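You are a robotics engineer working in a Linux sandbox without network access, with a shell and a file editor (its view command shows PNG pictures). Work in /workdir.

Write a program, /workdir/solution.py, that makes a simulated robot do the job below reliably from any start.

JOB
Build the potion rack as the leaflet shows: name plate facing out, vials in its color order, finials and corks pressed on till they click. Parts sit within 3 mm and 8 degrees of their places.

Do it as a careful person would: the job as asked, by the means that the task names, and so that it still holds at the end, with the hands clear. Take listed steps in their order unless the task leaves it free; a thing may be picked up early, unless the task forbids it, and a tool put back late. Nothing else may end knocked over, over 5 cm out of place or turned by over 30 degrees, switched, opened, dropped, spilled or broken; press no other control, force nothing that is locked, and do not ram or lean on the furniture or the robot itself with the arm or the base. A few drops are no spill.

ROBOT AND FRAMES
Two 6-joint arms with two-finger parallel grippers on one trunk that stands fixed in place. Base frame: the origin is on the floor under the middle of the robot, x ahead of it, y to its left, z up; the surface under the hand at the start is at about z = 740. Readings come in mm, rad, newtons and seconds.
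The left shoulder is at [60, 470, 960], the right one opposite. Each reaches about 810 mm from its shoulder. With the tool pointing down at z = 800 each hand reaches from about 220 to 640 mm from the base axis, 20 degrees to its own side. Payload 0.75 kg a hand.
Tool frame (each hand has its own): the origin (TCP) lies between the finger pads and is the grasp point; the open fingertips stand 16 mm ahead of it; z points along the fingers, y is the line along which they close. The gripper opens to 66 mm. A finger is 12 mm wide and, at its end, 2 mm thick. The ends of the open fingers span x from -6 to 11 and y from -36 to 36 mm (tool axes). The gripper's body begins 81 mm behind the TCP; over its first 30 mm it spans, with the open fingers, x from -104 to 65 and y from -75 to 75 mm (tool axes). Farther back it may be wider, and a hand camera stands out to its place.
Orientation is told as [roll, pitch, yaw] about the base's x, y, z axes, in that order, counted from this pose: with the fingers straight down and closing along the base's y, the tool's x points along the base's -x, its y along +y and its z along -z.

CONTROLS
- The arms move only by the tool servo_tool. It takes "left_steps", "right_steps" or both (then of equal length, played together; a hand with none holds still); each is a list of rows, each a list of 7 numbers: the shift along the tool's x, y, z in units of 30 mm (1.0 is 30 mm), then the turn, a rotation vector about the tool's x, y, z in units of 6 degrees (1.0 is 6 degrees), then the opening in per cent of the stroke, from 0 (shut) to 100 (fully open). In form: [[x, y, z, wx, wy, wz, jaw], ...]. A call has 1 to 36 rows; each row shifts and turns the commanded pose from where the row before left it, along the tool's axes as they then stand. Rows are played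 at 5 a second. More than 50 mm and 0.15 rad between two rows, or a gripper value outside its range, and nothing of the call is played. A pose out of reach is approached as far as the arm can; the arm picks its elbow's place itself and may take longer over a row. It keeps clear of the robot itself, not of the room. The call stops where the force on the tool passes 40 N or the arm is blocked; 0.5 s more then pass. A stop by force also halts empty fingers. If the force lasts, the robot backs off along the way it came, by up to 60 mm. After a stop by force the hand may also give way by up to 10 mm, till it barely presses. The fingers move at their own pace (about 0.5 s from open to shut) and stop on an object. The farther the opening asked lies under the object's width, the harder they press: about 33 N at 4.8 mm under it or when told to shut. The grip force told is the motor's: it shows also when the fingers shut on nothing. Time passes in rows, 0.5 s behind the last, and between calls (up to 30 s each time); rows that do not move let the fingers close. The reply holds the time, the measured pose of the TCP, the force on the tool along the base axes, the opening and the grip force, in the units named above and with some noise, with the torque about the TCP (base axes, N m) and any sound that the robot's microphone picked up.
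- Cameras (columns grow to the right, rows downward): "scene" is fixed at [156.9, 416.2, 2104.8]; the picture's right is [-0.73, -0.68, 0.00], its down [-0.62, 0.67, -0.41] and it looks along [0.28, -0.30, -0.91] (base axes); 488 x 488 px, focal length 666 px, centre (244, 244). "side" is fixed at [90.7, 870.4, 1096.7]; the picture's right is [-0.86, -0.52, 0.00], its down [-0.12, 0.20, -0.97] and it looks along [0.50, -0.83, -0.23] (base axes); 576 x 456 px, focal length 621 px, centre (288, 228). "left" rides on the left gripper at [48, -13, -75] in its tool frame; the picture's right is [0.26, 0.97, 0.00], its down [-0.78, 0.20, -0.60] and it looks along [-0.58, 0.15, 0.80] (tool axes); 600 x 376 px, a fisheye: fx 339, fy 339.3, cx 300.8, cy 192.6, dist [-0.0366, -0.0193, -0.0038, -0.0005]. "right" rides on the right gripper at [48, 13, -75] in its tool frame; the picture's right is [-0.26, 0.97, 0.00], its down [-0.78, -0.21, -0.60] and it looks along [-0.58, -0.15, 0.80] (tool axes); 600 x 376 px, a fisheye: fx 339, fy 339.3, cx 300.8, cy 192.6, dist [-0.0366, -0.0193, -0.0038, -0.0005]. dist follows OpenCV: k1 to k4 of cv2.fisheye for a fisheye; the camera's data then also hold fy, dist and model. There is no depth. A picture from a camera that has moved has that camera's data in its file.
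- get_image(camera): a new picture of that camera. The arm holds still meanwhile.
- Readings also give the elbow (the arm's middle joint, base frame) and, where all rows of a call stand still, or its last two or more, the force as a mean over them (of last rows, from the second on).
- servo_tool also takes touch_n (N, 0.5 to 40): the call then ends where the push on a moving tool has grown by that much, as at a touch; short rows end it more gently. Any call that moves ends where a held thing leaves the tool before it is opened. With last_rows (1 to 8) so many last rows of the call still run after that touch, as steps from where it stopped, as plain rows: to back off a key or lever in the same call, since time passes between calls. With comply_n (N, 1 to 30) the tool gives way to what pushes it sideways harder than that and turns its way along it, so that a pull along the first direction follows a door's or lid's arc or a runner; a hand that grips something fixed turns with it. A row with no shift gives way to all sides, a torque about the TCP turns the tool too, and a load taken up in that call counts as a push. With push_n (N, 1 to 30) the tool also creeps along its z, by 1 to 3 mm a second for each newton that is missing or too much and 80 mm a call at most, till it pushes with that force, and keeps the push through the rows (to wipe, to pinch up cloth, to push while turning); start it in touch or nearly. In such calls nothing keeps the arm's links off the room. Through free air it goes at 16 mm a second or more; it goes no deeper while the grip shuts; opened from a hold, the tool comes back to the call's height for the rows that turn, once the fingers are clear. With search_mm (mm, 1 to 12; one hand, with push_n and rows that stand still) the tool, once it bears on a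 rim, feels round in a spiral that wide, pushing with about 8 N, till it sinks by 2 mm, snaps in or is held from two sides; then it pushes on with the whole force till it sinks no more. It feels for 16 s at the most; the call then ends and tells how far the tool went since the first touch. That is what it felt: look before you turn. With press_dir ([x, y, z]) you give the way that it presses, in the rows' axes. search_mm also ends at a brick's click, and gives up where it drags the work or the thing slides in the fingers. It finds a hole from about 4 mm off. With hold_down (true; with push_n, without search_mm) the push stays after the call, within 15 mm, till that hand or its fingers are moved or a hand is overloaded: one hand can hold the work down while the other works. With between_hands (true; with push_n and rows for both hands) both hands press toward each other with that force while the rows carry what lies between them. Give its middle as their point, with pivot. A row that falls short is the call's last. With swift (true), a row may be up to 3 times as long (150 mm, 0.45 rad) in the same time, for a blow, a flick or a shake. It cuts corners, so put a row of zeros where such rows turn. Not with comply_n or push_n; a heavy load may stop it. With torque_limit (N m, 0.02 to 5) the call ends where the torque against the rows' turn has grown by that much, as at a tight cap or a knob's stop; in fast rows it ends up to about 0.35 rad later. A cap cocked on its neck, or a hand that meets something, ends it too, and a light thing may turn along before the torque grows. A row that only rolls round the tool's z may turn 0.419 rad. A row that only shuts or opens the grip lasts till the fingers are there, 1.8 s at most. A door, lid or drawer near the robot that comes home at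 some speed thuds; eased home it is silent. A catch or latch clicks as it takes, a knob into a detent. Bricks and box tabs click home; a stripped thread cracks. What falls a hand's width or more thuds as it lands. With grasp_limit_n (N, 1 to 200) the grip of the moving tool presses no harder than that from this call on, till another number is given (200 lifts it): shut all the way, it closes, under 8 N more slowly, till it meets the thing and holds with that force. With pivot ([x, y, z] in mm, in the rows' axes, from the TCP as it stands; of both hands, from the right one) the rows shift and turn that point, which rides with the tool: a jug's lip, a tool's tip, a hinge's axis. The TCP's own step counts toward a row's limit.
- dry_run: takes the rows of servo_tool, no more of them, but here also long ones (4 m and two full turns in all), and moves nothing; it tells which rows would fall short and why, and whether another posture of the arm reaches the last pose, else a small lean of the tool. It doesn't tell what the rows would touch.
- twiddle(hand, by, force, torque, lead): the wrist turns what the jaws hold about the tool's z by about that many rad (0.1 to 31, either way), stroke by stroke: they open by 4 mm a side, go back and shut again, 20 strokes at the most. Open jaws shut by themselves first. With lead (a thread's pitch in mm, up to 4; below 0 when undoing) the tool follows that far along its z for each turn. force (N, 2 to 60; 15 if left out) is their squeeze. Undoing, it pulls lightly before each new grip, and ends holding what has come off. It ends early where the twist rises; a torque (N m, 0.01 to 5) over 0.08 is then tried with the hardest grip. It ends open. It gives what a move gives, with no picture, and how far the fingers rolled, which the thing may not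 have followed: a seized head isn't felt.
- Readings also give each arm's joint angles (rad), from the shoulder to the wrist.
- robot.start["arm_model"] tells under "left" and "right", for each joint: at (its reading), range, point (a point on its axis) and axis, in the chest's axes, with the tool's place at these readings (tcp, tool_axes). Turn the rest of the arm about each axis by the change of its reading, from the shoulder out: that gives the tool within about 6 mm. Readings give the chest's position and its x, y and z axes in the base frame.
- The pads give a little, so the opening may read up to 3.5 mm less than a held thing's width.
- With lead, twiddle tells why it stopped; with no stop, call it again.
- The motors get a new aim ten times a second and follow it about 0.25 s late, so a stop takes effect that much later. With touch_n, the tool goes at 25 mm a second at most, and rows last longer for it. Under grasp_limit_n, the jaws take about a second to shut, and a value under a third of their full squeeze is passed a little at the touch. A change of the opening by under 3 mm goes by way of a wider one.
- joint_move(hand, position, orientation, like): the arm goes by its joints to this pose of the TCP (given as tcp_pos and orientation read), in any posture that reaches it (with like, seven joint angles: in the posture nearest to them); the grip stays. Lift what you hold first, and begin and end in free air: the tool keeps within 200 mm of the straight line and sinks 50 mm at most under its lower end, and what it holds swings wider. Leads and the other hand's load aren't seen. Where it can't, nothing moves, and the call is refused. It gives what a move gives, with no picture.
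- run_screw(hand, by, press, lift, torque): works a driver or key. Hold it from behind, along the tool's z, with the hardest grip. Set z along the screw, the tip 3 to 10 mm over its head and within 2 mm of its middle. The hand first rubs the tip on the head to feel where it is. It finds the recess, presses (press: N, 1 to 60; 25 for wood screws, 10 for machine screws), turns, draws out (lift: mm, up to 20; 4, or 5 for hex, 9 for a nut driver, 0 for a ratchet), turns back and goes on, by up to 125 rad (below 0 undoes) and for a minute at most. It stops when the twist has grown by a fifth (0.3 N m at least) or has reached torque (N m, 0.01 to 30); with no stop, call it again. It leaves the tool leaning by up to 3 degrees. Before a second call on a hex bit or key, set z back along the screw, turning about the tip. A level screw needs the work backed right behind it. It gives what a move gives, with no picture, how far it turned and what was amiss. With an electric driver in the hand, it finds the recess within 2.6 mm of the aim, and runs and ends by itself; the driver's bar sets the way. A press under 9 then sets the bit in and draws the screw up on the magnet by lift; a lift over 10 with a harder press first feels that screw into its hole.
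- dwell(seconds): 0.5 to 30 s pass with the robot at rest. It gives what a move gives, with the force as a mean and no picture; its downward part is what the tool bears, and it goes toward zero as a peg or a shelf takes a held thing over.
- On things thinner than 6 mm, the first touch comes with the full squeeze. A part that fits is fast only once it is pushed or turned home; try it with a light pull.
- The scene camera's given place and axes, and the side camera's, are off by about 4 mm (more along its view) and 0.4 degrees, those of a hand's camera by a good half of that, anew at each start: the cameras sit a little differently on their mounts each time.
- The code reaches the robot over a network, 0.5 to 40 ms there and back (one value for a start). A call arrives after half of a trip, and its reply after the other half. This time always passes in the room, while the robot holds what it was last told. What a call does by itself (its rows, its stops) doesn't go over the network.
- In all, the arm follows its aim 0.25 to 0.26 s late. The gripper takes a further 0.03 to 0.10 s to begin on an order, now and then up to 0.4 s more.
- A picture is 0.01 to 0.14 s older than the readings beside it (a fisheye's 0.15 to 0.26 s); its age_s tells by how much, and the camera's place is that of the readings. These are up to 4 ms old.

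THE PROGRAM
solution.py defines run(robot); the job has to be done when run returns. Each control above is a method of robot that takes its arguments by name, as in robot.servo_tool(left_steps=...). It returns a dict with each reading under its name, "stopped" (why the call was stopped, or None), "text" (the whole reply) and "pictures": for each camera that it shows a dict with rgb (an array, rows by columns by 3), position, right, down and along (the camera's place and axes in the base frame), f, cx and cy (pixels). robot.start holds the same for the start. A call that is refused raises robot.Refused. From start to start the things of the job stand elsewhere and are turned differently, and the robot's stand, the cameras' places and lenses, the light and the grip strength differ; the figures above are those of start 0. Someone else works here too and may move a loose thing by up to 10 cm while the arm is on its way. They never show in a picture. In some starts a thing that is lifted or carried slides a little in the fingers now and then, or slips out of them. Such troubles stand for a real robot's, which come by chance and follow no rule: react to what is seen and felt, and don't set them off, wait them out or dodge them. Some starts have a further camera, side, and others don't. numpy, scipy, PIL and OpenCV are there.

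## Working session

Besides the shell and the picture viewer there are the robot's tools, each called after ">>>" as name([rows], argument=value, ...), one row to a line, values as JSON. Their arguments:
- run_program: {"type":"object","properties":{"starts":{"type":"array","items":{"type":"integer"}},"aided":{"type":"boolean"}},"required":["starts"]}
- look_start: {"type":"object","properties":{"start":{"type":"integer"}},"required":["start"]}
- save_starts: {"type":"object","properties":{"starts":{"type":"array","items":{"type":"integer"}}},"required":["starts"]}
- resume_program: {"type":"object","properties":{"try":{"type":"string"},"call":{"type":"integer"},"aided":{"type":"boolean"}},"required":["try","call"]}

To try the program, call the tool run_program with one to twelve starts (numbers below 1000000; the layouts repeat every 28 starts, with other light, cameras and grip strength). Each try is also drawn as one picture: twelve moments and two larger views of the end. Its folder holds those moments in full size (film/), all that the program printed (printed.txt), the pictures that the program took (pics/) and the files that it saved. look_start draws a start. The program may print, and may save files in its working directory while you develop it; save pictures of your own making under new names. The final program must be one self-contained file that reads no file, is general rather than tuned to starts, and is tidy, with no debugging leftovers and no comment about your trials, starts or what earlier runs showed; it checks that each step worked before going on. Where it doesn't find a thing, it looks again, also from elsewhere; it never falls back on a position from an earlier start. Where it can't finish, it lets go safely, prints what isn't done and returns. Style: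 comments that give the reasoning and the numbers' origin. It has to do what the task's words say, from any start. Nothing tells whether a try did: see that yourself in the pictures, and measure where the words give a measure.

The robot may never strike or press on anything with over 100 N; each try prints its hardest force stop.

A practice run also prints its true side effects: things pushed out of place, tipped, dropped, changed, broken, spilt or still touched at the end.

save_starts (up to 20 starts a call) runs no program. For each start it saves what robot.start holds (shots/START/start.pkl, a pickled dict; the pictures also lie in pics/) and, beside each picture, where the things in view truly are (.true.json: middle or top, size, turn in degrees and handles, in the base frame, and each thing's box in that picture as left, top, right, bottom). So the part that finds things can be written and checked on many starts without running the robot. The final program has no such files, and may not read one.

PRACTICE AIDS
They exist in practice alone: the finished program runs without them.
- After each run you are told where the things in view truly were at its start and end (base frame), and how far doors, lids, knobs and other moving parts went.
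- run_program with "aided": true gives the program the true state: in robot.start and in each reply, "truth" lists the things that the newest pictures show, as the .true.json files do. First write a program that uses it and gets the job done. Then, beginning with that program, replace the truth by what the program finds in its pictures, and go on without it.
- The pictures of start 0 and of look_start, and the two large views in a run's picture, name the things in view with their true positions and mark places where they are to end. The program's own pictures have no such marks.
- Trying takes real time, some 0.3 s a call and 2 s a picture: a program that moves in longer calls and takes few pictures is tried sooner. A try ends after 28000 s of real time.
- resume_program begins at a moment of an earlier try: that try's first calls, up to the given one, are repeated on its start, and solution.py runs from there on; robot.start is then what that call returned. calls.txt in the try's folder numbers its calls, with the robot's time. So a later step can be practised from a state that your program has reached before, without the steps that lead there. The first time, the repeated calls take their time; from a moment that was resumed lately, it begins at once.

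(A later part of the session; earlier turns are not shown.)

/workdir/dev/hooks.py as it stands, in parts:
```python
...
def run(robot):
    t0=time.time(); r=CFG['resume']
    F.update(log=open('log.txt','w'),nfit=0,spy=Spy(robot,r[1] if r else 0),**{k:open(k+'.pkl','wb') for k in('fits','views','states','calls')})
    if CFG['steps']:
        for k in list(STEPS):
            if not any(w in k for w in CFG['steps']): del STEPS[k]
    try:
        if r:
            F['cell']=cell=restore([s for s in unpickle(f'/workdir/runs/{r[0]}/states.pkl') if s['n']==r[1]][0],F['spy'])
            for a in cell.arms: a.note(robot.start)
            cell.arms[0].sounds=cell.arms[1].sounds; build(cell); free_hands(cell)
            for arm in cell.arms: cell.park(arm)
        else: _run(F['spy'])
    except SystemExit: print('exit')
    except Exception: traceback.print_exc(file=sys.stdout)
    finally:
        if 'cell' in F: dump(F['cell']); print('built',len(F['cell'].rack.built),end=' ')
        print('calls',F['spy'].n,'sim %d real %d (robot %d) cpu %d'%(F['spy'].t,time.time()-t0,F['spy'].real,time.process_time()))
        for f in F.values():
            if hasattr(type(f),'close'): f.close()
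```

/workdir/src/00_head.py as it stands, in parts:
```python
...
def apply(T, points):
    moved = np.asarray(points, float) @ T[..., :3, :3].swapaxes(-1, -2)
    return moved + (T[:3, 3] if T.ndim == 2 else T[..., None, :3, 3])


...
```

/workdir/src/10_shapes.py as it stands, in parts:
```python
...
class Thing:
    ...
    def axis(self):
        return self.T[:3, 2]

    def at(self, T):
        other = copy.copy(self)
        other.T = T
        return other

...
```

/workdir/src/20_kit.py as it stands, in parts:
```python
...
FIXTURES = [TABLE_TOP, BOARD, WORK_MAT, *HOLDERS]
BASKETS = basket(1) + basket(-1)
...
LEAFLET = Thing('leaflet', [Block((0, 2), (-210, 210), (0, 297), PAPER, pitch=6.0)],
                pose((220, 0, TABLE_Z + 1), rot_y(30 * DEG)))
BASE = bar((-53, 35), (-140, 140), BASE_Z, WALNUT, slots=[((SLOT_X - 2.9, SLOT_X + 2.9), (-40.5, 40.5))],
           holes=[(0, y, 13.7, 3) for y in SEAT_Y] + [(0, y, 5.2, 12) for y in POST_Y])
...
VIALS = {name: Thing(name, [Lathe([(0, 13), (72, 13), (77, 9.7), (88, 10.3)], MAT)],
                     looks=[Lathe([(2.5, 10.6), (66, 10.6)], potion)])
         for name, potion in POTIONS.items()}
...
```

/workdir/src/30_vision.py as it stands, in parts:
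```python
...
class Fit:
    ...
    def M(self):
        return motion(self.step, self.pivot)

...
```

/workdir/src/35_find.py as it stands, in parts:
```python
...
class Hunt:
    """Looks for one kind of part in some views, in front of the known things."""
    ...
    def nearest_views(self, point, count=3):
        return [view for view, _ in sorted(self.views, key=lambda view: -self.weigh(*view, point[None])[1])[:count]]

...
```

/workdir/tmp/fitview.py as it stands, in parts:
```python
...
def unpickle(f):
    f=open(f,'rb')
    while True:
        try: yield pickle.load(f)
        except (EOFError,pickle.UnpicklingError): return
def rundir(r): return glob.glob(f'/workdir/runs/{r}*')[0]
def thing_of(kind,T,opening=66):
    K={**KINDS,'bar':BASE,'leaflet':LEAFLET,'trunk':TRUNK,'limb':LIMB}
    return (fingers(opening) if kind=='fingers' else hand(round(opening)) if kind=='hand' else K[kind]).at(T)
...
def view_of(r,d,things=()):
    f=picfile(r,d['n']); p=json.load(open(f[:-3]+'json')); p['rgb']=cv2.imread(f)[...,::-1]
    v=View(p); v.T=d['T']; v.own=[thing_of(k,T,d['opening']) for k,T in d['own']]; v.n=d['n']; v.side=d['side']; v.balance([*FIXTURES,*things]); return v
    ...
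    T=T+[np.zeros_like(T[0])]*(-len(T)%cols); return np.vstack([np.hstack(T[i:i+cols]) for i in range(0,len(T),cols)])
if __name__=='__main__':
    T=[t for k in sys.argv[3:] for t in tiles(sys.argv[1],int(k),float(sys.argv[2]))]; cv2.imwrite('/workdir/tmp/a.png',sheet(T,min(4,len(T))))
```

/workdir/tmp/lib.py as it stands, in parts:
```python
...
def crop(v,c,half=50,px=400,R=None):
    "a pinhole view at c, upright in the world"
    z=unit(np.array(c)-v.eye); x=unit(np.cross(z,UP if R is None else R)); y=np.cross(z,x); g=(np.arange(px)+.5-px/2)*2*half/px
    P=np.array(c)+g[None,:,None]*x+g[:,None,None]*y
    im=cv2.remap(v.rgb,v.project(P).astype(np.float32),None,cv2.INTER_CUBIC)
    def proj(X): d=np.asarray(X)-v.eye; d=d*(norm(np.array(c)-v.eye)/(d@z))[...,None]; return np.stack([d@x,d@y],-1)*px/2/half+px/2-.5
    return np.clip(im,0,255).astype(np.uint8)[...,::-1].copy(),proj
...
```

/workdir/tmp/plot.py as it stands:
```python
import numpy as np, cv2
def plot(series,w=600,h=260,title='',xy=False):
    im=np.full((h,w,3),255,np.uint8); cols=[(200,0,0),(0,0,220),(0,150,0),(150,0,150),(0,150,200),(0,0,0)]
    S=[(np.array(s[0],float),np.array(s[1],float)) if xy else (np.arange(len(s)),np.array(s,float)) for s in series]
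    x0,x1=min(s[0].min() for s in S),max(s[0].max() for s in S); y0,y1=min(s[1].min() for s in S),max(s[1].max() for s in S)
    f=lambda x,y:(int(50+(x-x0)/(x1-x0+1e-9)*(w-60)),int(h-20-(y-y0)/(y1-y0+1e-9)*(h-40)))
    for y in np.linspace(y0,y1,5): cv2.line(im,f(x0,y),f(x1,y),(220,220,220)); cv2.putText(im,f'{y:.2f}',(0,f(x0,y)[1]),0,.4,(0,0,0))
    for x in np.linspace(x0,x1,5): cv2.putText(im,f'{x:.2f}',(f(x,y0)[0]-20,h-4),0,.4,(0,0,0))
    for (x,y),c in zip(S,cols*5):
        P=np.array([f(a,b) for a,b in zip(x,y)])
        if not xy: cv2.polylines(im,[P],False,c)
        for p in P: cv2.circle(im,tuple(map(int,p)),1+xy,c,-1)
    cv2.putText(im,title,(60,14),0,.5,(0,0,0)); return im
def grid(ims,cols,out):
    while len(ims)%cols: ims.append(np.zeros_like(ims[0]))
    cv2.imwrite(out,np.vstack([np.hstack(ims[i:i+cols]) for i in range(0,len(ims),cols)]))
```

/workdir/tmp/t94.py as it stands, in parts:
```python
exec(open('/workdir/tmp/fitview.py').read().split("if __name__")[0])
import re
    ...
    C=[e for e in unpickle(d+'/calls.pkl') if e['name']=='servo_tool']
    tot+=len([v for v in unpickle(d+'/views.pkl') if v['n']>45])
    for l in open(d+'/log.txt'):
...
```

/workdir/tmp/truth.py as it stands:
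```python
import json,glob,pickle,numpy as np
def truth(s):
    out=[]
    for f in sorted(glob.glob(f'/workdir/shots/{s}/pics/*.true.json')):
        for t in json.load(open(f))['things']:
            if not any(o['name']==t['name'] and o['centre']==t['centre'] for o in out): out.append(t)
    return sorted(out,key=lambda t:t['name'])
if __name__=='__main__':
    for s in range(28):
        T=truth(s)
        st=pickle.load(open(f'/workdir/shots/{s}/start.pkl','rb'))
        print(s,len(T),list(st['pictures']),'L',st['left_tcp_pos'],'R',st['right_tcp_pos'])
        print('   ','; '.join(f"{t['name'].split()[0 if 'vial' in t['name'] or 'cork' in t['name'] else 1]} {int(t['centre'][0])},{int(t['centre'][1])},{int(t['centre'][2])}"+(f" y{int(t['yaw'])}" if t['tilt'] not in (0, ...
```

```bash
cd /workdir && awk '$1>=280 && $1<=460' runs/021_start109/log.txt | grep -v "  look\|hover\| dip\| slid\| down\|press\|stuck" | cut -c1-170
```

```text
 280   465 left red rack [-0.2 -0.3 0.0 | 0.0 -0.0 -0.1] fit#26 [278, 280] share 0.77 n 84 [0.8 -0.4 -0.9 | -0.2 0.6 -0.0] | est-true [-0.2 -0.6 0.1] tilt 0
 280   465 == PLAN yellow [-190.8 355.9 754.8] tilt 89 left cost 5.0 pick [-190.2 333.8 763.8] h91 t37 put [-8.9 41.0 832.1] h11 t52 SEAT 5.6s
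 281   476 NUDGED left [1.0 -0.6 3.9]
 284   480 confirm yellow fit#27 [284] share 0.45 n 13 [0.0 -0.2 -0.2 | -0.6 -0.0 0.4] | est-true [1.2 -19.3 1.7] tilt 90
 286   484 at [0.5 -1.3 -0.8 | -0.0 0.7 0.1]
 287   484 gripped 24.70 | est-true [1.5 -19.2 1.6] tilt 90
 297   507 measure yellow 2 fit#28 [295, 297] share 0.88 n 126 [0.2 -0.2 -2.1 | -0.5 -0.3 0.0] in hand [-48.6 1.4 48.0]
 297   507 is [-1.1 -1.5 75.1 | -0.2 0.2 -0.0] rack [-0.0 -0.4 0.0 | 0.0 -0.0 -0.1] | est-true [0.1 -0.7 20.1] tilt 179
 315   527 measure yellow 2 fit#29 [313, 315] share 0.47 n 66 [0.7 0.1 0.4 | -2.5 12.5 -0.4] in hand [-56.6 1.1 36.8]
 315   527 is [-14.1 -4.1 57.3 | -6.1 17.0 -0.0] rack [-0.6 -0.8 0.0 | 0.0 -0.0 -0.1] | est-true [6.2 -0.3 18.2] tilt 160
 315   527 !! SETBACK the yellow has slipped too far in the fingers
 323   554 measure yellow 1 fit#30 [323] share 0.89 n 76 [-0.8 -0.2 -0.6 | 0.1 10.3 -0.8] in hand [-49.6 0.6 46.8]
 323   554 is [-6.2 -5.7 15.4 | 0.0 11.0 -1.2] | est-true [-18.4 2.3 3.8] tilt 99
 326   561 set [-2.1 -1.4 0.2 | 0.0 0.1 -0.0] [-0.1 -1.6 -1.8] | est-true [-19.1 1.5 -0.9] tilt 89
 330   566    recovered; lost []
 330   566 == PLAN yellow [-116.1 130.5 764.0] tilt 89 left cost 5.1 pick [-140.4 130.6 771.9] h0 t52 put [-0.4 49.6 834.3] h-91 t37 SEAT 6.5s
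 333   576 confirm yellow fit#31 [333] share 0.42 n 41 [-0.3 0.3 0.4 | -0.0 -0.0 0.2] | est-true [-19.4 1.8 0.5] tilt 90
 335   580 at [0.0 -0.9 -1.1 | 0.6 0.5 -0.1]
 336   581 gripped 24.90 | est-true [-19.3 0.9 0.3] tilt 90
 347   607 measure yellow 2 fit#32 [344, 347] share 0.88 n 162 [0.5 -0.7 -0.3 | 1.0 -1.1 -0.1] in hand [-35.4 -2.8 56.0]
 347   607 is [-3.6 4.4 68.1 | 1.6 0.1 0.0] rack [-0.6 -1.7 0.0 | 0.0 -0.0 -0.1] | est-true [-0.1 -0.5 19.0] tilt 179
 368   638 measure yellow 2 fit#33 [365, 368] share 0.74 n 78 [-0.5 -0.2 2.9 | 5.6 1.0 0.0] in hand [-38.1 -1.0 50.1]
 368   638 is [1.7 -0.3 18.9 | 4.0 0.0 0.0] rack [-0.2 -2.7 0.0 | 0.0 -0.0 -0.2] | est-true [1.7 -2.0 18.8] tilt 175
 389   667 measure yellow 2 fit#34 [386, 389] share 0.49 n 41 [-0.4 0.9 -2.8 | 1.9 0.0 -0.0] in hand [-43.8 0.2 51.6]
 389   667 is [-0.4 2.3 -5.0 | 1.9 -0.2 0.0] rack [0.6 -2.7 0.0 | 0.0 -0.0 -0.2] | est-true [0.2 -0.9 -4.0] tilt 180
 395   673 left yellow rack [0.6 -2.4 0.0 | 0.0 -0.0 -0.2] fit#35 [393, 395] share 0.27 n 38 [0.1 -0.6 4.9 | 0.7 0.1 0.0] | est-true [0.9 -2.0 5.9] tilt 180
 406   701 left yellow rack [0.5 -1.9 0.0 | 0.0 -0.0 -0.2] fit#36 [399, 402, 406] share 0.67 n 122 [-0.2 0.6 18.0 | 0.0 -0.4 0.0] | est-true [0.5 -0.3 19.0] tilt 180
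 406   701 !! SETBACK the yellow isn't home yet
 408   704    recovered; lost []
 408   704 == PLAN yellow [0.5 41.7 828.0] tilt 0 left cost 0.8 pick [0.4 41.1 856.5] h-73 t15 put [0.9 40.6 838.5] h-61 t15 SEAT 3.2s
 412   716 confirm yellow fit#37 [412] share 0.38 n 26 [-0.4 -0.1 -0.0 | -0.0 -0.0 -0.0] | est-true [0.0 -0.4 19.0] tilt 180
 414   720 at [0.6 -1.2 -1.2 | -0.1 -0.0 0.2]
 415   721 gripped 24.80 | est-true [0.6 0.1 19.0] tilt 179
 422   729 measure yellow 2 fit#38 [420, 422] share 0.67 n 78 [-0.1 -0.6 -1.5 | 0.6 0.5 0.0] in hand [21.2 -0.8 69.6]
 422   729 is [-0.4 -0.2 16.5 | 0.3 0.4 0.0] rack [0.3 -2.0 0.0 | 0.0 -0.0 -0.2] | est-true [0.4 -0.4 17.5] tilt 179
 440   748 measure yellow 2 fit#39 [438, 440] share 0.59 n 44 [-0.4 0.9 1.2 | -0.8 -0.3 0.0] in hand [20.4 -0.6 68.1]
 440   748 is [0.9 -1.2 2.0 | -1.2 0.7 -0.0] rack [0.2 -2.3 0.0 | 0.0 -0.0 -0.2] | est-true [-0.3 0.4 3.0] tilt 180
 454   762 measure yellow 2 fit#40 [452, 454] share 0.73 n 62 [0.3 -1.1 -1.2 | 2.0 1.0 -0.0] in hand [22.0 -1.2 69.1]
 454   762 is [1.0 -1.5 -0.3 | 1.5 1.5 0.0] rack [0.9 -2.9 0.0 | 0.0 -0.0 -0.3] | est-true [0.3 0.4 0.6] tilt 178
 460   768 left yellow rack [0.6 -2.8 0.0 | 0.0 -0.0 -0.3] fit#41 [458, 460] share 0.46 n 60 [0.6 -1.5 0.2 | 0.2 -0.2 0.0] | est-true [0.4 -0.3 1.2] tilt 180
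 460   768 == PLAN green [24.9 246.0 795.0] tilt 0 left cost 2.6 pick [23.7 244.5 823.3] h49 t29 put [0.4 -1.0 838.3] h-84 t29 SEAT 3.5s
```

View /workdir/runs/021_start109/film.png

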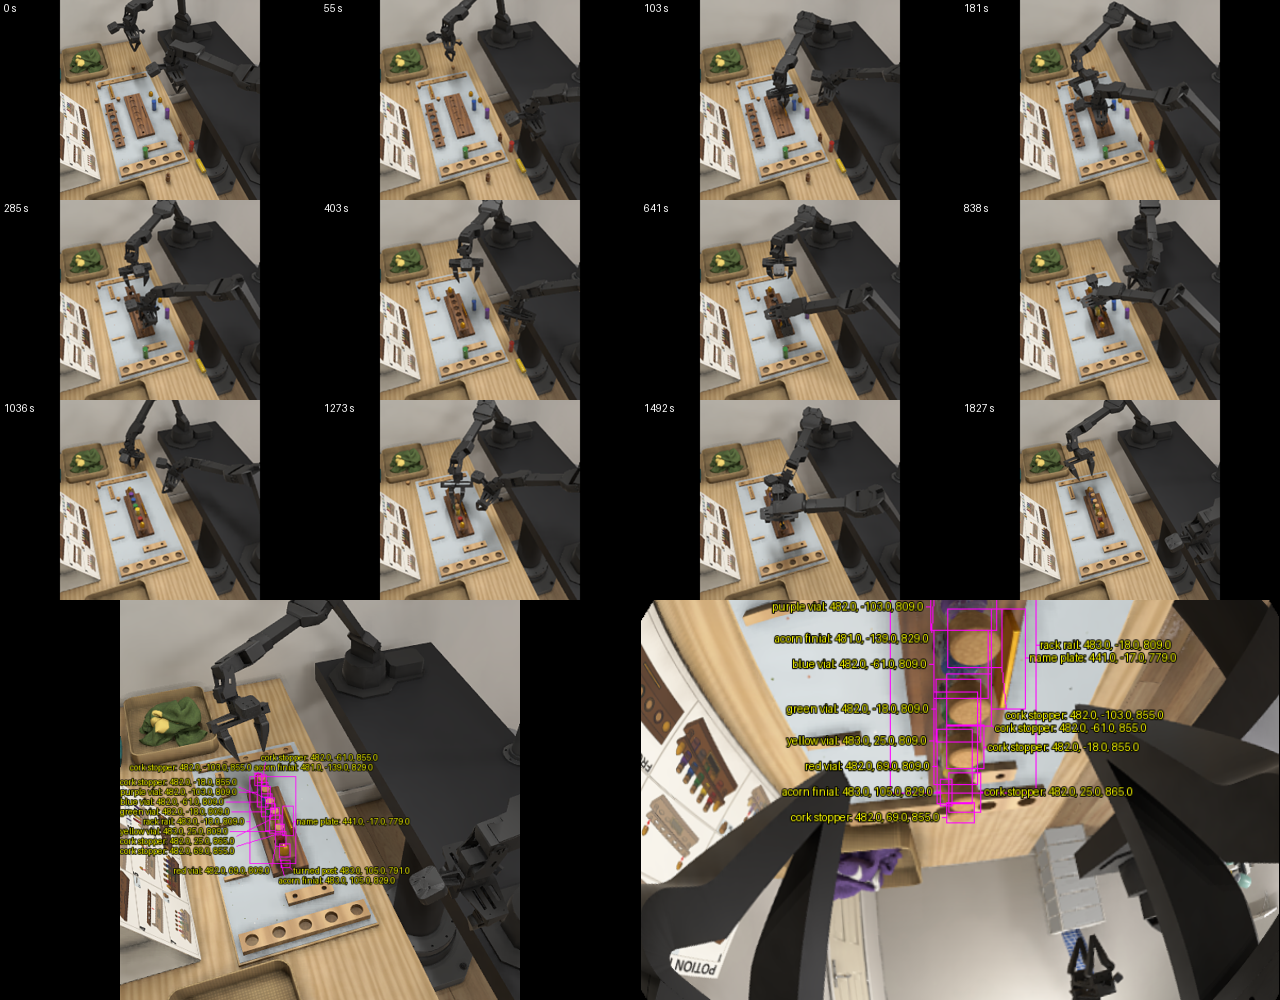

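```bash
cd /workdir && export OMP_NUM_THREADS=1; timeout 200 python3 tmp/fitview.py 021_start109 70 27 28 31 32 26
```

```text
(no output)
```

View /workdir/tmp/a.png

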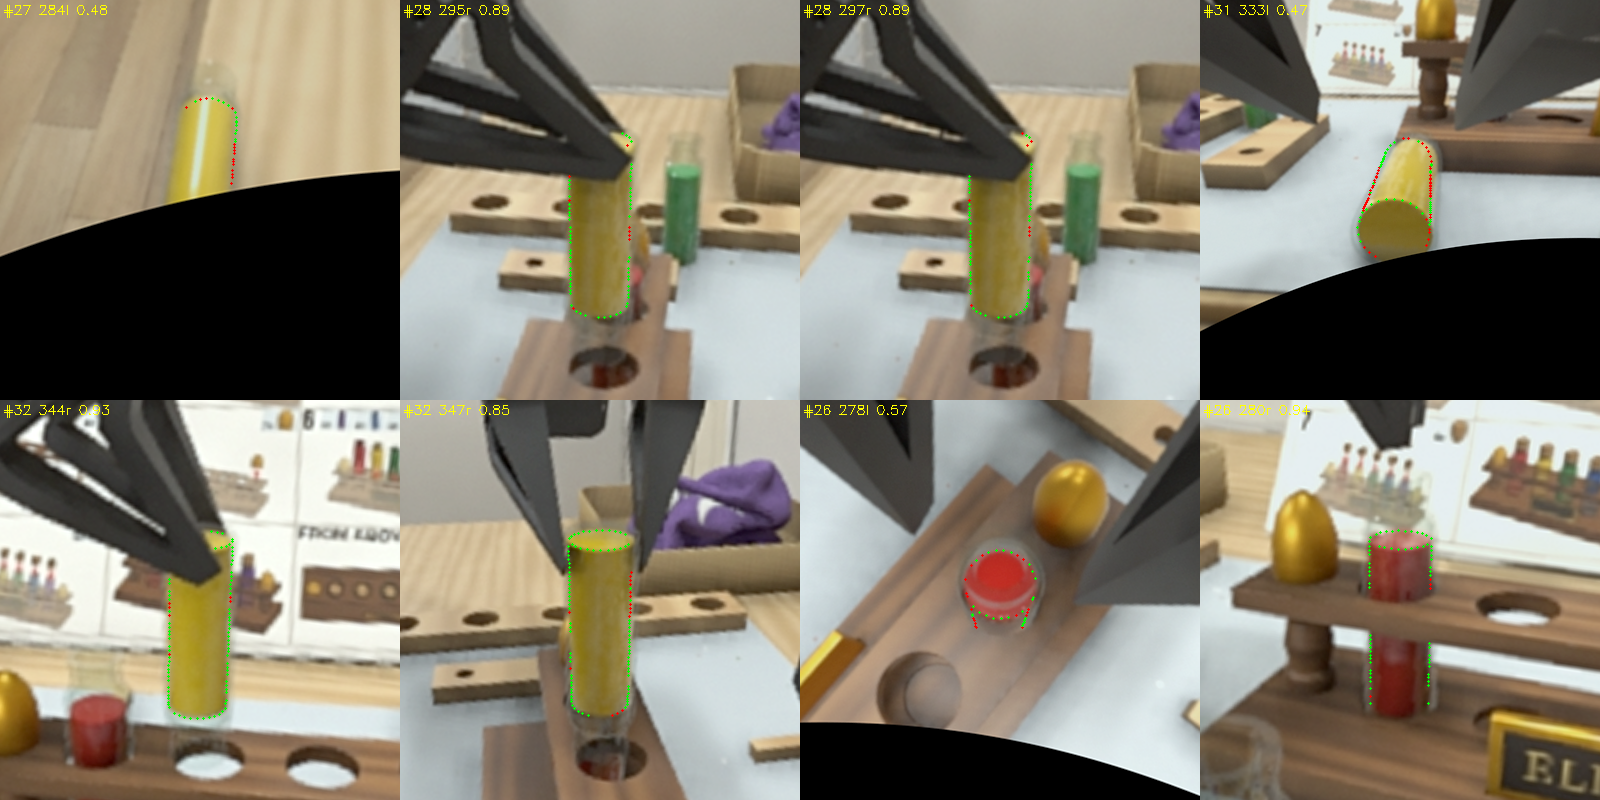

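```bash
cd /workdir && cat > tmp/t95.py <<'E'
import re,glob,sys,numpy as np
def vec(s): return np.array(s.replace('|',' ').split(),float)
for f in sorted(glob.glob('/workdir/runs/0%s_start*/log.txt'%sys.argv[1])):
    for blk in open(f).read().split('== PLAN ')[1:]:
        h=blk.split('\n')[0]
        if not re.match(sys.argv[2],h) or 'SEAT' not in h: continue
        o=[]
        for l in blk.split('\n')[1:]:
            w=l.split()
            if len(w)<3: continue
            B=re.findall(r'\[([-\d. |]+)\]',l)
            if w[2]=='press': v=vec(B[0]); o.append('P%.0f,%.1f'%(np.hypot(*v[:2]),v[2]))
            if w[2]=='dip' and 'False' in l: o.append('x')
            if w[2]=='measure' and 'fit#' in l: s=vec(B[-2]); m='M(%s %.1f r%.0f)'%(l.split(' n ')[1].split()[0],s[2],np.hypot(*s[3:5]))
            if w[2]=='is': e=vec(B[-1]); o.append(m+'e%.1f t%s'%(e[2],w[-1]))
            if w[2]=='left' and 'est-true' in l: s=vec(B[-2]); e=vec(B[-1]); o.append('L%.1f,%.1f true%.1f t%s'%(np.hypot(*s[:2]),s[2],s[2]-e[2],w[-1]))
        s=' '.join(o)
        if s.count('P')!=1 or 'x' in s or len(sys.argv)>3: print(f.split('/')[-2][1:].replace('_start','/'),h[:3],s[:230])
E
python3 tmp/t95.py '[12][901]' 'red|yel|gre|blu|pur' | head -70
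```

```text
19/57 gre M(133 1.6 r1)e0.7 t1 P1,-0.5 M(74 -0.1 r1)e-0.1 t0 P1,-0.6 M(63 -0.7 r0)e0.2 t1 L0.6,-0.6 true-1.0 t0
19/63 blu M(139 2.1 r1)e0.5 t1 P4,2.8 M(47 0.5 r1)e0.8 t2 P0,-0.4 M(41 -0.1 r1)e-0.1 t1 L0.4,-0.3 true-1.0 t0
19/63 pur M(136 2.5 r1)e1.3 t1 x M(128 -0.2 r1)e0.8 t5 P0,-0.6 M(75 0.9 r0)e2.0 t1 P1,0.9 M(53 -1.0 r1)e1.0 t1 L0.5,-0.3 true-1.0 t0
19/65 red M(149 2.8 r1)e1.5 t1 x M(71 -0.6 r1)e0.0 t0
19/65 red M(135 0.6 r2)e0.5 t0 P1,2.6 M(93 1.2 r1)e0.7 t2 P1,0.1 M(94 -0.6 r1)e0.9 t2 L0.4,-0.8 true-1.0 t0
19/65 yel M(118 0.5 r2)e-0.1 t1 P1,3.0 M(55 0.4 r2)e0.4 t2 x M(72 -0.3 r2)e-0.2 t3 P1,-1.3 M(91 0.6 r1)e0.5 t2 L0.9,-0.4 true-1.0 t0
19/65 gre M(134 1.5 r2)e0.1 t2 x M(123 9.8 r1)e10.0 t7 M(66 -9.5 r1)e1.1 t1
19/65 gre M(139 0.8 r1)e1.5 t1 P2,3.8 M(68 -1.2 r1)e-0.1 t1 P2,-1.1 M(54 -0.1 r0)e0.1 t1 L0.5,-0.9 true-1.0 t0
19/65 blu M(126 1.7 r0)e0.6 t1 P1,3.3 M(75 1.0 r1)e2.0 t0 P1,0.9 M(71 1.0 r0)e1.7 t1 x M(49 -2.7 r0)e0.2 t1 L0.8,-0.7 true-1.0 t0
19/72 gre 
19/72 blu M(155 0.3 r1)e0.9 t1 M(129 -0.8 r2)e0.8 t1
19/75 red M(127 0.8 r1)e0.9 t0 P1,-0.5 M(91 0.9 r2)e1.3 t1 P1,1.2 M(71 -0.0 r0)e1.6 t3 x M(86 -0.9 r1)e1.5 t3 L0.8,-0.8 true-1.0 t0
19/75 blu 
19/75 pur M(112 1.6 r3)e1.0 t2 M(81 -0.1 r1)e0.9 t2
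19/75 pur M(138 0.7 r0)e1.2 t1 x M(85 -2.8 r1)e-1.6 t6 x M(67 -1.2 r1)e-3.8 t5 x M(124 4.7 r0)e-0.3 t6 P1,-0.9 M(62 -0.3 r1)e0.4 t1 L0.6,-0.7 true-1.0 t0
20/104 yel M(123 -1.5 r2)e0.4 t1 P2,3.2 M(71 -1.4 r3)e0.7 t3 x M(63 0.3 r1)e0.2 t1 L0.7,-0.6 true-1.0 t0
20/104 gre M(126 -2.2 r0)e22.6 t1 P10,20.7 M(102 -14.4 r8)e6.1 t4 x M(117 -6.9 r2)e0.4 t1 L0.9,-0.7 true-1.0 t0
20/56 gre M(60 1.4 r2)e-18.0 t0 M(41 0.9 r5)e-13.3 t3
20/56 gre 
20/56 blu M(144 -0.4 r1)e0.7 t1 P3,3.3 M(79 -0.2 r1)e-0.2 t1 P0,-1.1 M(77 0.9 r1)e0.8 t1 L1.1,-0.8 true-1.0 t0
20/56 pur M(117 0.9 r0)e1.5 t1 P2,3.1 M(80 1.8 r1)e2.1 t1 x M(75 0.3 r0)e1.7 t2 P1,0.6 M(79 -0.2 r0)e1.6 t1 L0.8,-0.5 true-1.0 t0
20/58 blu M(144 1.2 r1)e1.5 t1 P4,3.7 M(76 -0.5 r1)e0.2 t0 P0,-0.5 M(74 0.7 r0)e1.7 t0 L0.4,-0.9 true-1.0 t0
20/69 yel M(72 3.2 r1)e0.3 t1 P1,-0.5 M(62 1.1 r0)e2.4 t0 P1,0.8 M(59 0.5 r0)e2.3 t0 L1.0,-1.2 true-1.0 t0
20/69 gre M(142 0.2 r1)e0.6 t0 P3,2.9 M(75 -0.2 r1)e-0.1 t1 P1,-0.8 M(64 -0.1 r0)e0.1 t1 L1.2,-0.3 true-1.0 t0
20/69 pur M(126 2.2 r0)e1.4 t1 P3,1.0 M(84 -0.7 r11)e-1.3 t12 P1,-2.1 M(60 -0.0 r1)e-1.0 t2 L0.9,-1.0 true-1.0 t0
20/74 yel M(105 1.7 r1)e-0.2 t2 P3,2.7 M(56 0.4 r1)e-0.3 t1 x M(55 0.5 r1)e0.7 t1 L0.5,-0.5 true-1.0 t0
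20/74 blu M(154 -20.9 r5)e-0.8 t4 x M(141 0.6 r1)e-0.0 t5 P1,-1.0 M(120 0.1 r1)e0.3 t1 L0.1,-0.9 true-1.0 t0
20/77 red M(70 -0.2 r1)e0.6 t0
20/77 red M(60 3.1 r1)e1.1 t2 P2,3.7 M(80 0.2 r3)e1.9 t3 P1,0.4 M(80 -0.3 r0)e1.2 t0 L0.8,-0.8 true-1.0 t0
20/77 yel M(130 0.9 r1)e1.3 t2 x M(131 -0.7 r0)e0.0 t6 x M(81 0.5 r3)e0.8 t3 P1,-0.8 M(74 0.0 r0)e0.2 t0 L0.2,-0.7 true-1.0 t0
20/77 blu M(139 1.6 r0)e1.6 t0 x M(139 -0.4 r0)e0.7 t5 x M(118 0.7 r0)e1.1 t5 P1,0.2 M(68 -1.4 r1)e0.7 t0 L0.8,-0.9 true-1.0 t0
21/107 red M(147 1.0 r1)e0.8 t1 P0,-0.5 M(92 -0.5 r1)e0.3 t0 P1,-0.6 M(68 0.1 r0)e0.3 t1 P1,-0.5 M(46 -0.4 r0)e0.3 t1 L0.7,-0.8 true-1.0 t0
21/107 yel M(131 3.0 r1)e0.8 t1 P2,3.2 M(66 -0.5 r1)e0.1 t1 P0,-0.7 M(55 -0.2 r1)e0.4 t1 L0.9,-0.8 true-1.0 t0
21/107 gre M(148 1.6 r1)e1.1 t1 P1,-0.5 M(70 -0.2 r0)e0.0 t0 x M(71 0.5 r1)e1.5 t2 L1.3,-0.9 true-1.0 t0
21/109 yel M(126 -2.1 r1)e20.1 t179 x M(66 0.4 r13)e18.2 t160 M(76 -0.6 r10)e3.8 t99
21/109 yel M(162 -0.3 r1)e19.0 t179 P9,18.8 M(78 2.9 r6)e18.8 t175 P1,-2.2 M(41 -2.8 r2)e-4.0 t180 L0.6,4.9 true-1.0 t180 L0.6,18.0 true-1.0 t180
21/109 yel M(78 -1.5 r1)e17.5 t179 x M(44 1.2 r1)e3.0 t180 x M(62 -1.2 r2)e0.6 t178 L1.6,0.2 true-1.0 t180
21/109 gre M(144 2.4 r1)e0.6 t1 P2,3.4 M(70 -0.4 r0)e1.1 t0 P1,-0.3 M(61 -0.2 r1)e0.3 t1 P1,-0.5 M(76 0.8 r1)e1.2 t0 L0.2,0.4 true-1.0 t0
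21/110 red M(139 0.7 r1)e0.4 t1 P1,-0.4 M(85 -0.8 r2)e0.4 t2 P0,-1.0 M(69 -0.2 r0)e-0.1 t1 L0.9,-0.5 true-1.0 t0
21/110 gre M(149 0.8 r0)e0.3 t0 P1,-0.8 M(65 -0.1 r1)e1.2 t1 P2,-0.3 M(59 2.0 r1)e3.3 t0 x M(58 -1.4 r0)e1.5 t1 L1.0,0.8 true-1.0 t0
21/111 red M(140 2.8 r1)e1.5 t2 P3,3.8 M(88 0.5 r3)e1.6 t3 P1,0.9 M(60 -2.1 r0)e-0.0 t0 L1.1,-1.0 true-1.0 t0
21/111 yel M(97 2.7 r1)e1.2 t1 P2,3.6 M(61 0.7 r2)e1.5 t1 P1,0.7 M(55 -3.6 r0)e-1.6 t1 L0.8,-1.0 true-1.0 t0
21/87 red M(147 3.4 r1)e1.1 t0 P2,2.8 M(85 0.2 r1)e0.6 t2 P1,0.1 M(89 -0.3 r1)e1.0 t2 L0.3,-0.9 true-1.0 t0
21/87 blu M(138 0.7 r1)e-0.5 t1 P1,2.4 M(84 0.3 r1)e0.5 t1 P1,0.0 M(81 0.3 r1)e1.3 t1 L0.4,0.4 true-1.0 t0
21/92 pur M(135 2.7 r0)e0.6 t1 P3,2.8 M(81 -0.1 r0)e0.9 t0 P1,-0.4 M(58 0.1 r0)e0.6 t1 L0.7,-1.5 true-1.0 t0
21/94 red M(137 -0.1 r1)e0.7 t0 P2,2.9 M(41 -3.2 r8)e-2.6 t2 P1,-0.3 M(34 -0.0 r2)e-1.8 t7 L2.5,1.9 true2.0 t8
21/94 yel M(143 1.6 r1)e0.9 t1 P2,2.7 M(81 -1.2 r1)e-0.3 t2 P1,-0.9 M(63 1.0 r1)e0.7 t1 L1.0,-0.7 true-1.0 t0
21/94 gre M(160 -0.1 r1)e0.9 t1 x M(119 -0.9 r1)e-0.0 t5 P1,-0.8 M(67 -0.4 r0)e0.3 t0 P1,-0.6 M(64 -0.5 r1)e0.5 t0 L0.3,-1.2 true-1.0 t0
21/94 blu M(133 2.1 r1)e0.7 t1 P1,-0.7 M(40 0.5 r1)e1.6 t1 P1,0.5 M(74 -0.2 r0)e1.4 t1 P0,0.3 M(43 -0.4 r0)e1.2 t1 L0.8,-0.6 true-1.0 t0
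21/94 pur M(136 1.5 r1)e0.3 t1 P2,2.4 M(74 0.4 r1)e0.9 t1 P1,0.4 M(60 -0.1 r1)e0.7 t1 P0,-0.1 M(65 -0.7 r1)e0.6 t0 L1.0,-1.7 true-1.0 t0
21/99 blu M(161 1.7 r0)e0.4 t1 P1,2.3 M(72 -0.9 r0)e0.0 t1 P1,-1.1 M(70 0.5 r1)e0.1 t1 L0.5,-0.8 true-1.0 t0
```

```bash
cd /workdir && export OMP_NUM_THREADS=1; cat tmp/lib.py; cat > tmp/t96.py <<'E'
# neck crops of lying vials in the survey views
exec(open('/workdir/tmp/fitview.py').read().split("if __name__")[0])
def survey(r):
    st=next(unpickle(rundir(r)+'/states.pkl')); things=[*FIXTURES,BASE,*BASKETS,*[LEAFLET.at(T) for T in st['leaflet']]]
    V=[view_of(r,v,things) for v in unpickle(rundir(r)+'/views.pkl') if v['n']<=st['n']]
    return V,things,[thing_of(*t) for t in st['loose']]
def lying(r):
    V,things,loose=survey(r)
    for p in loose:
        if p.kind in VIALS and abs(p.axis[2])<.9: yield V,things+[t for t in loose if t is not p],p
if __name__=='__main__':
  rows=[]
  for r in sys.argv[1:]:
    for V,things,p in lying(r):
        c=apply(p.T,(0,0,34.25)); H=Hunt(p,V,things); T=[]
        for v in H.nearest_views(c,5):
            im,proj=crop(v,c,75,300); q=proj(apply(p.T,[(0,0,88)]))[0]; cv2.circle(im,tuple(np.rint(q).astype(int)),2,(0,0,255),-1); cv2.putText(im,f'{r[-4:]} {v.n}',(3,14),0,.45,(0,255,255)); T.append(im)
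        rows.append(np.hstack(T))
  cv2.imwrite('tmp/a.png',np.vstack(rows))
E
timeout 300 python3 tmp/t96.py 021_start109 021_start110 020_start104 019_start72
```

```text
import glob,pickle,sys,time,json
for _f in sorted(glob.glob('/workdir/src/*.py')): exec(compile(open(_f).read(),_f,'exec'))
np.set_printoptions(precision=2,suppress=True,linewidth=200)
sys.path.append('/workdir/tmp')
from plot import plot,grid
from truth import truth
def start(s): return pickle.load(open(f'/workdir/shots/{s}/start.pkl','rb'))
def origin(s): r=[t for t in truth(s%28) if t['name']=='rack rail'][0]['centre']; return np.array([r[0]-120,r[1]-25,0.])
def read_pose(r,h): return pose(r[h+'_tcp_pos'],Rotation.from_euler('xyz',r[h+'_orientation']).as_matrix()@np.diag([-1.,1,-1]))
def draw(v,fits=(),sc=1,box=None,gamma=1,text=None):
    x0,y0,x1,y1=box or (0,0,*v.size)
    M=np.array([[sc,0,(0.5-x0)*sc-.5],[0,sc,(0.5-y0)*sc-.5]],np.float32)
    im=cv2.warpAffine((255*(np.clip(v.rgb,0,255)/255)**gamma).astype(np.uint8),M,(int((x1-x0)*sc),int((y1-y0)*sc)),flags=cv2.INTER_CUBIC)
    for f in fits:
        if hasattr(f,'found'):
            for q,g in zip(f.pixels,f.found): cv2.circle(im,tuple(np.rint((q+.5-(x0,y0))*sc-.5).astype(int)),1,(0,255,0) if g else(255,0,0),-1)
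    if text: cv2.putText(im,text,(3,14),0,.45,(0,0,0),3);cv2.putText(im,text,(3,14),0,.45,(255,255,0))
    return im[...,::-1].copy()
def load(run):
    d=pickle.load(open(glob.glob(f'/workdir/runs/{run}*/log.pkl')[0],'rb')); V=[]
    for e in d['views']:
        v=View.__new__(View); v.__dict__.update(e); v.rgb=e['rgb'].astype(np.float32); v.size=np.array(v.rgb.shape[1::-1]); v.angles=np.linspace(0,1.35,2000)
        v.own=[fingers(e['opening']).at(T) for k,T in e['own'] if k=='fingers']; V.append(v)
    return d['log'],V
def crop(v,c,half=50,px=400,R=None):
    "a pinhole view at c, upright in the world"
    z=unit(np.array(c)-v.eye); x=unit(np.cross(z,UP if R is None else R)); y=np.cross(z,x); g=(np.arange(px)+.5-px/2)*2*half/px
    P=np.array(c)+g[None,:,None]*x+g[:,None,None]*y
    im=cv2.remap(v.rgb,v.project(P).astype(np.float32),None,cv2.INTER_CUBIC)
    def proj(X): d=np.asarray(X)-v.eye; d=d*(norm(np.array(c)-v.eye)/(d@z))[...,None]; return np.stack([d@x,d@y],-1)*px/2/half+px/2-.5
    return np.clip(im,0,255).astype(np.uint8)[...,::-1].copy(),proj
KINDS={t.kind:t for t in(RAIL,PLATE,POST,FINIAL,STOPPER,*VIALS.values())}
def overlay(v,things,sc=1,box=None,gamma=.8,text=None,col=(0,255,255)):
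    im=draw(v,sc=sc,box=box,gamma=gamma,text=text); x0,y0=(box or (0,0))[:2]
    for t in things:
        for s in t.looks:
            e=s.edges(apply(inverse(t.T),v.eye))
            if not len(e): continue
            P=apply(t.T,e[:,:3]); P=P[trace([t],v.eye,unit(P-v.eye))[0]>norm(P-v.eye)-1.5]
            for q in v.project(P): cv2.circle(im,tuple(np.rint((q+.5-(x0,y0))*sc-.5).astype(int)),0 if sc<1.5 else 1,col,-1)
    return im
SURVEYS=(28,29,30,33,35,37,44,46,47,48,49,55)
def kind_of(name): return [k for k in KINDS if k in name.split()][0]
def true_things(s):
    "upright/inverted parts as Things (tilted ones get .odd)"
    out=[]
    for t in truth(s%28):
        k=KINDS[kind_of(t['name'])]; c=np.array(t['centre'])-origin(s)
        if k.kind in('rail','plate'): th=k.at(k.T)
        else:
            R=rot_y(np.pi if t['tilt']==180 else 0); th=k.at(pose(c-R@k.middle,R))
        th.odd=5<t['tilt']<175; th.tilt=t['tilt']; out.append(th)
    return out
```

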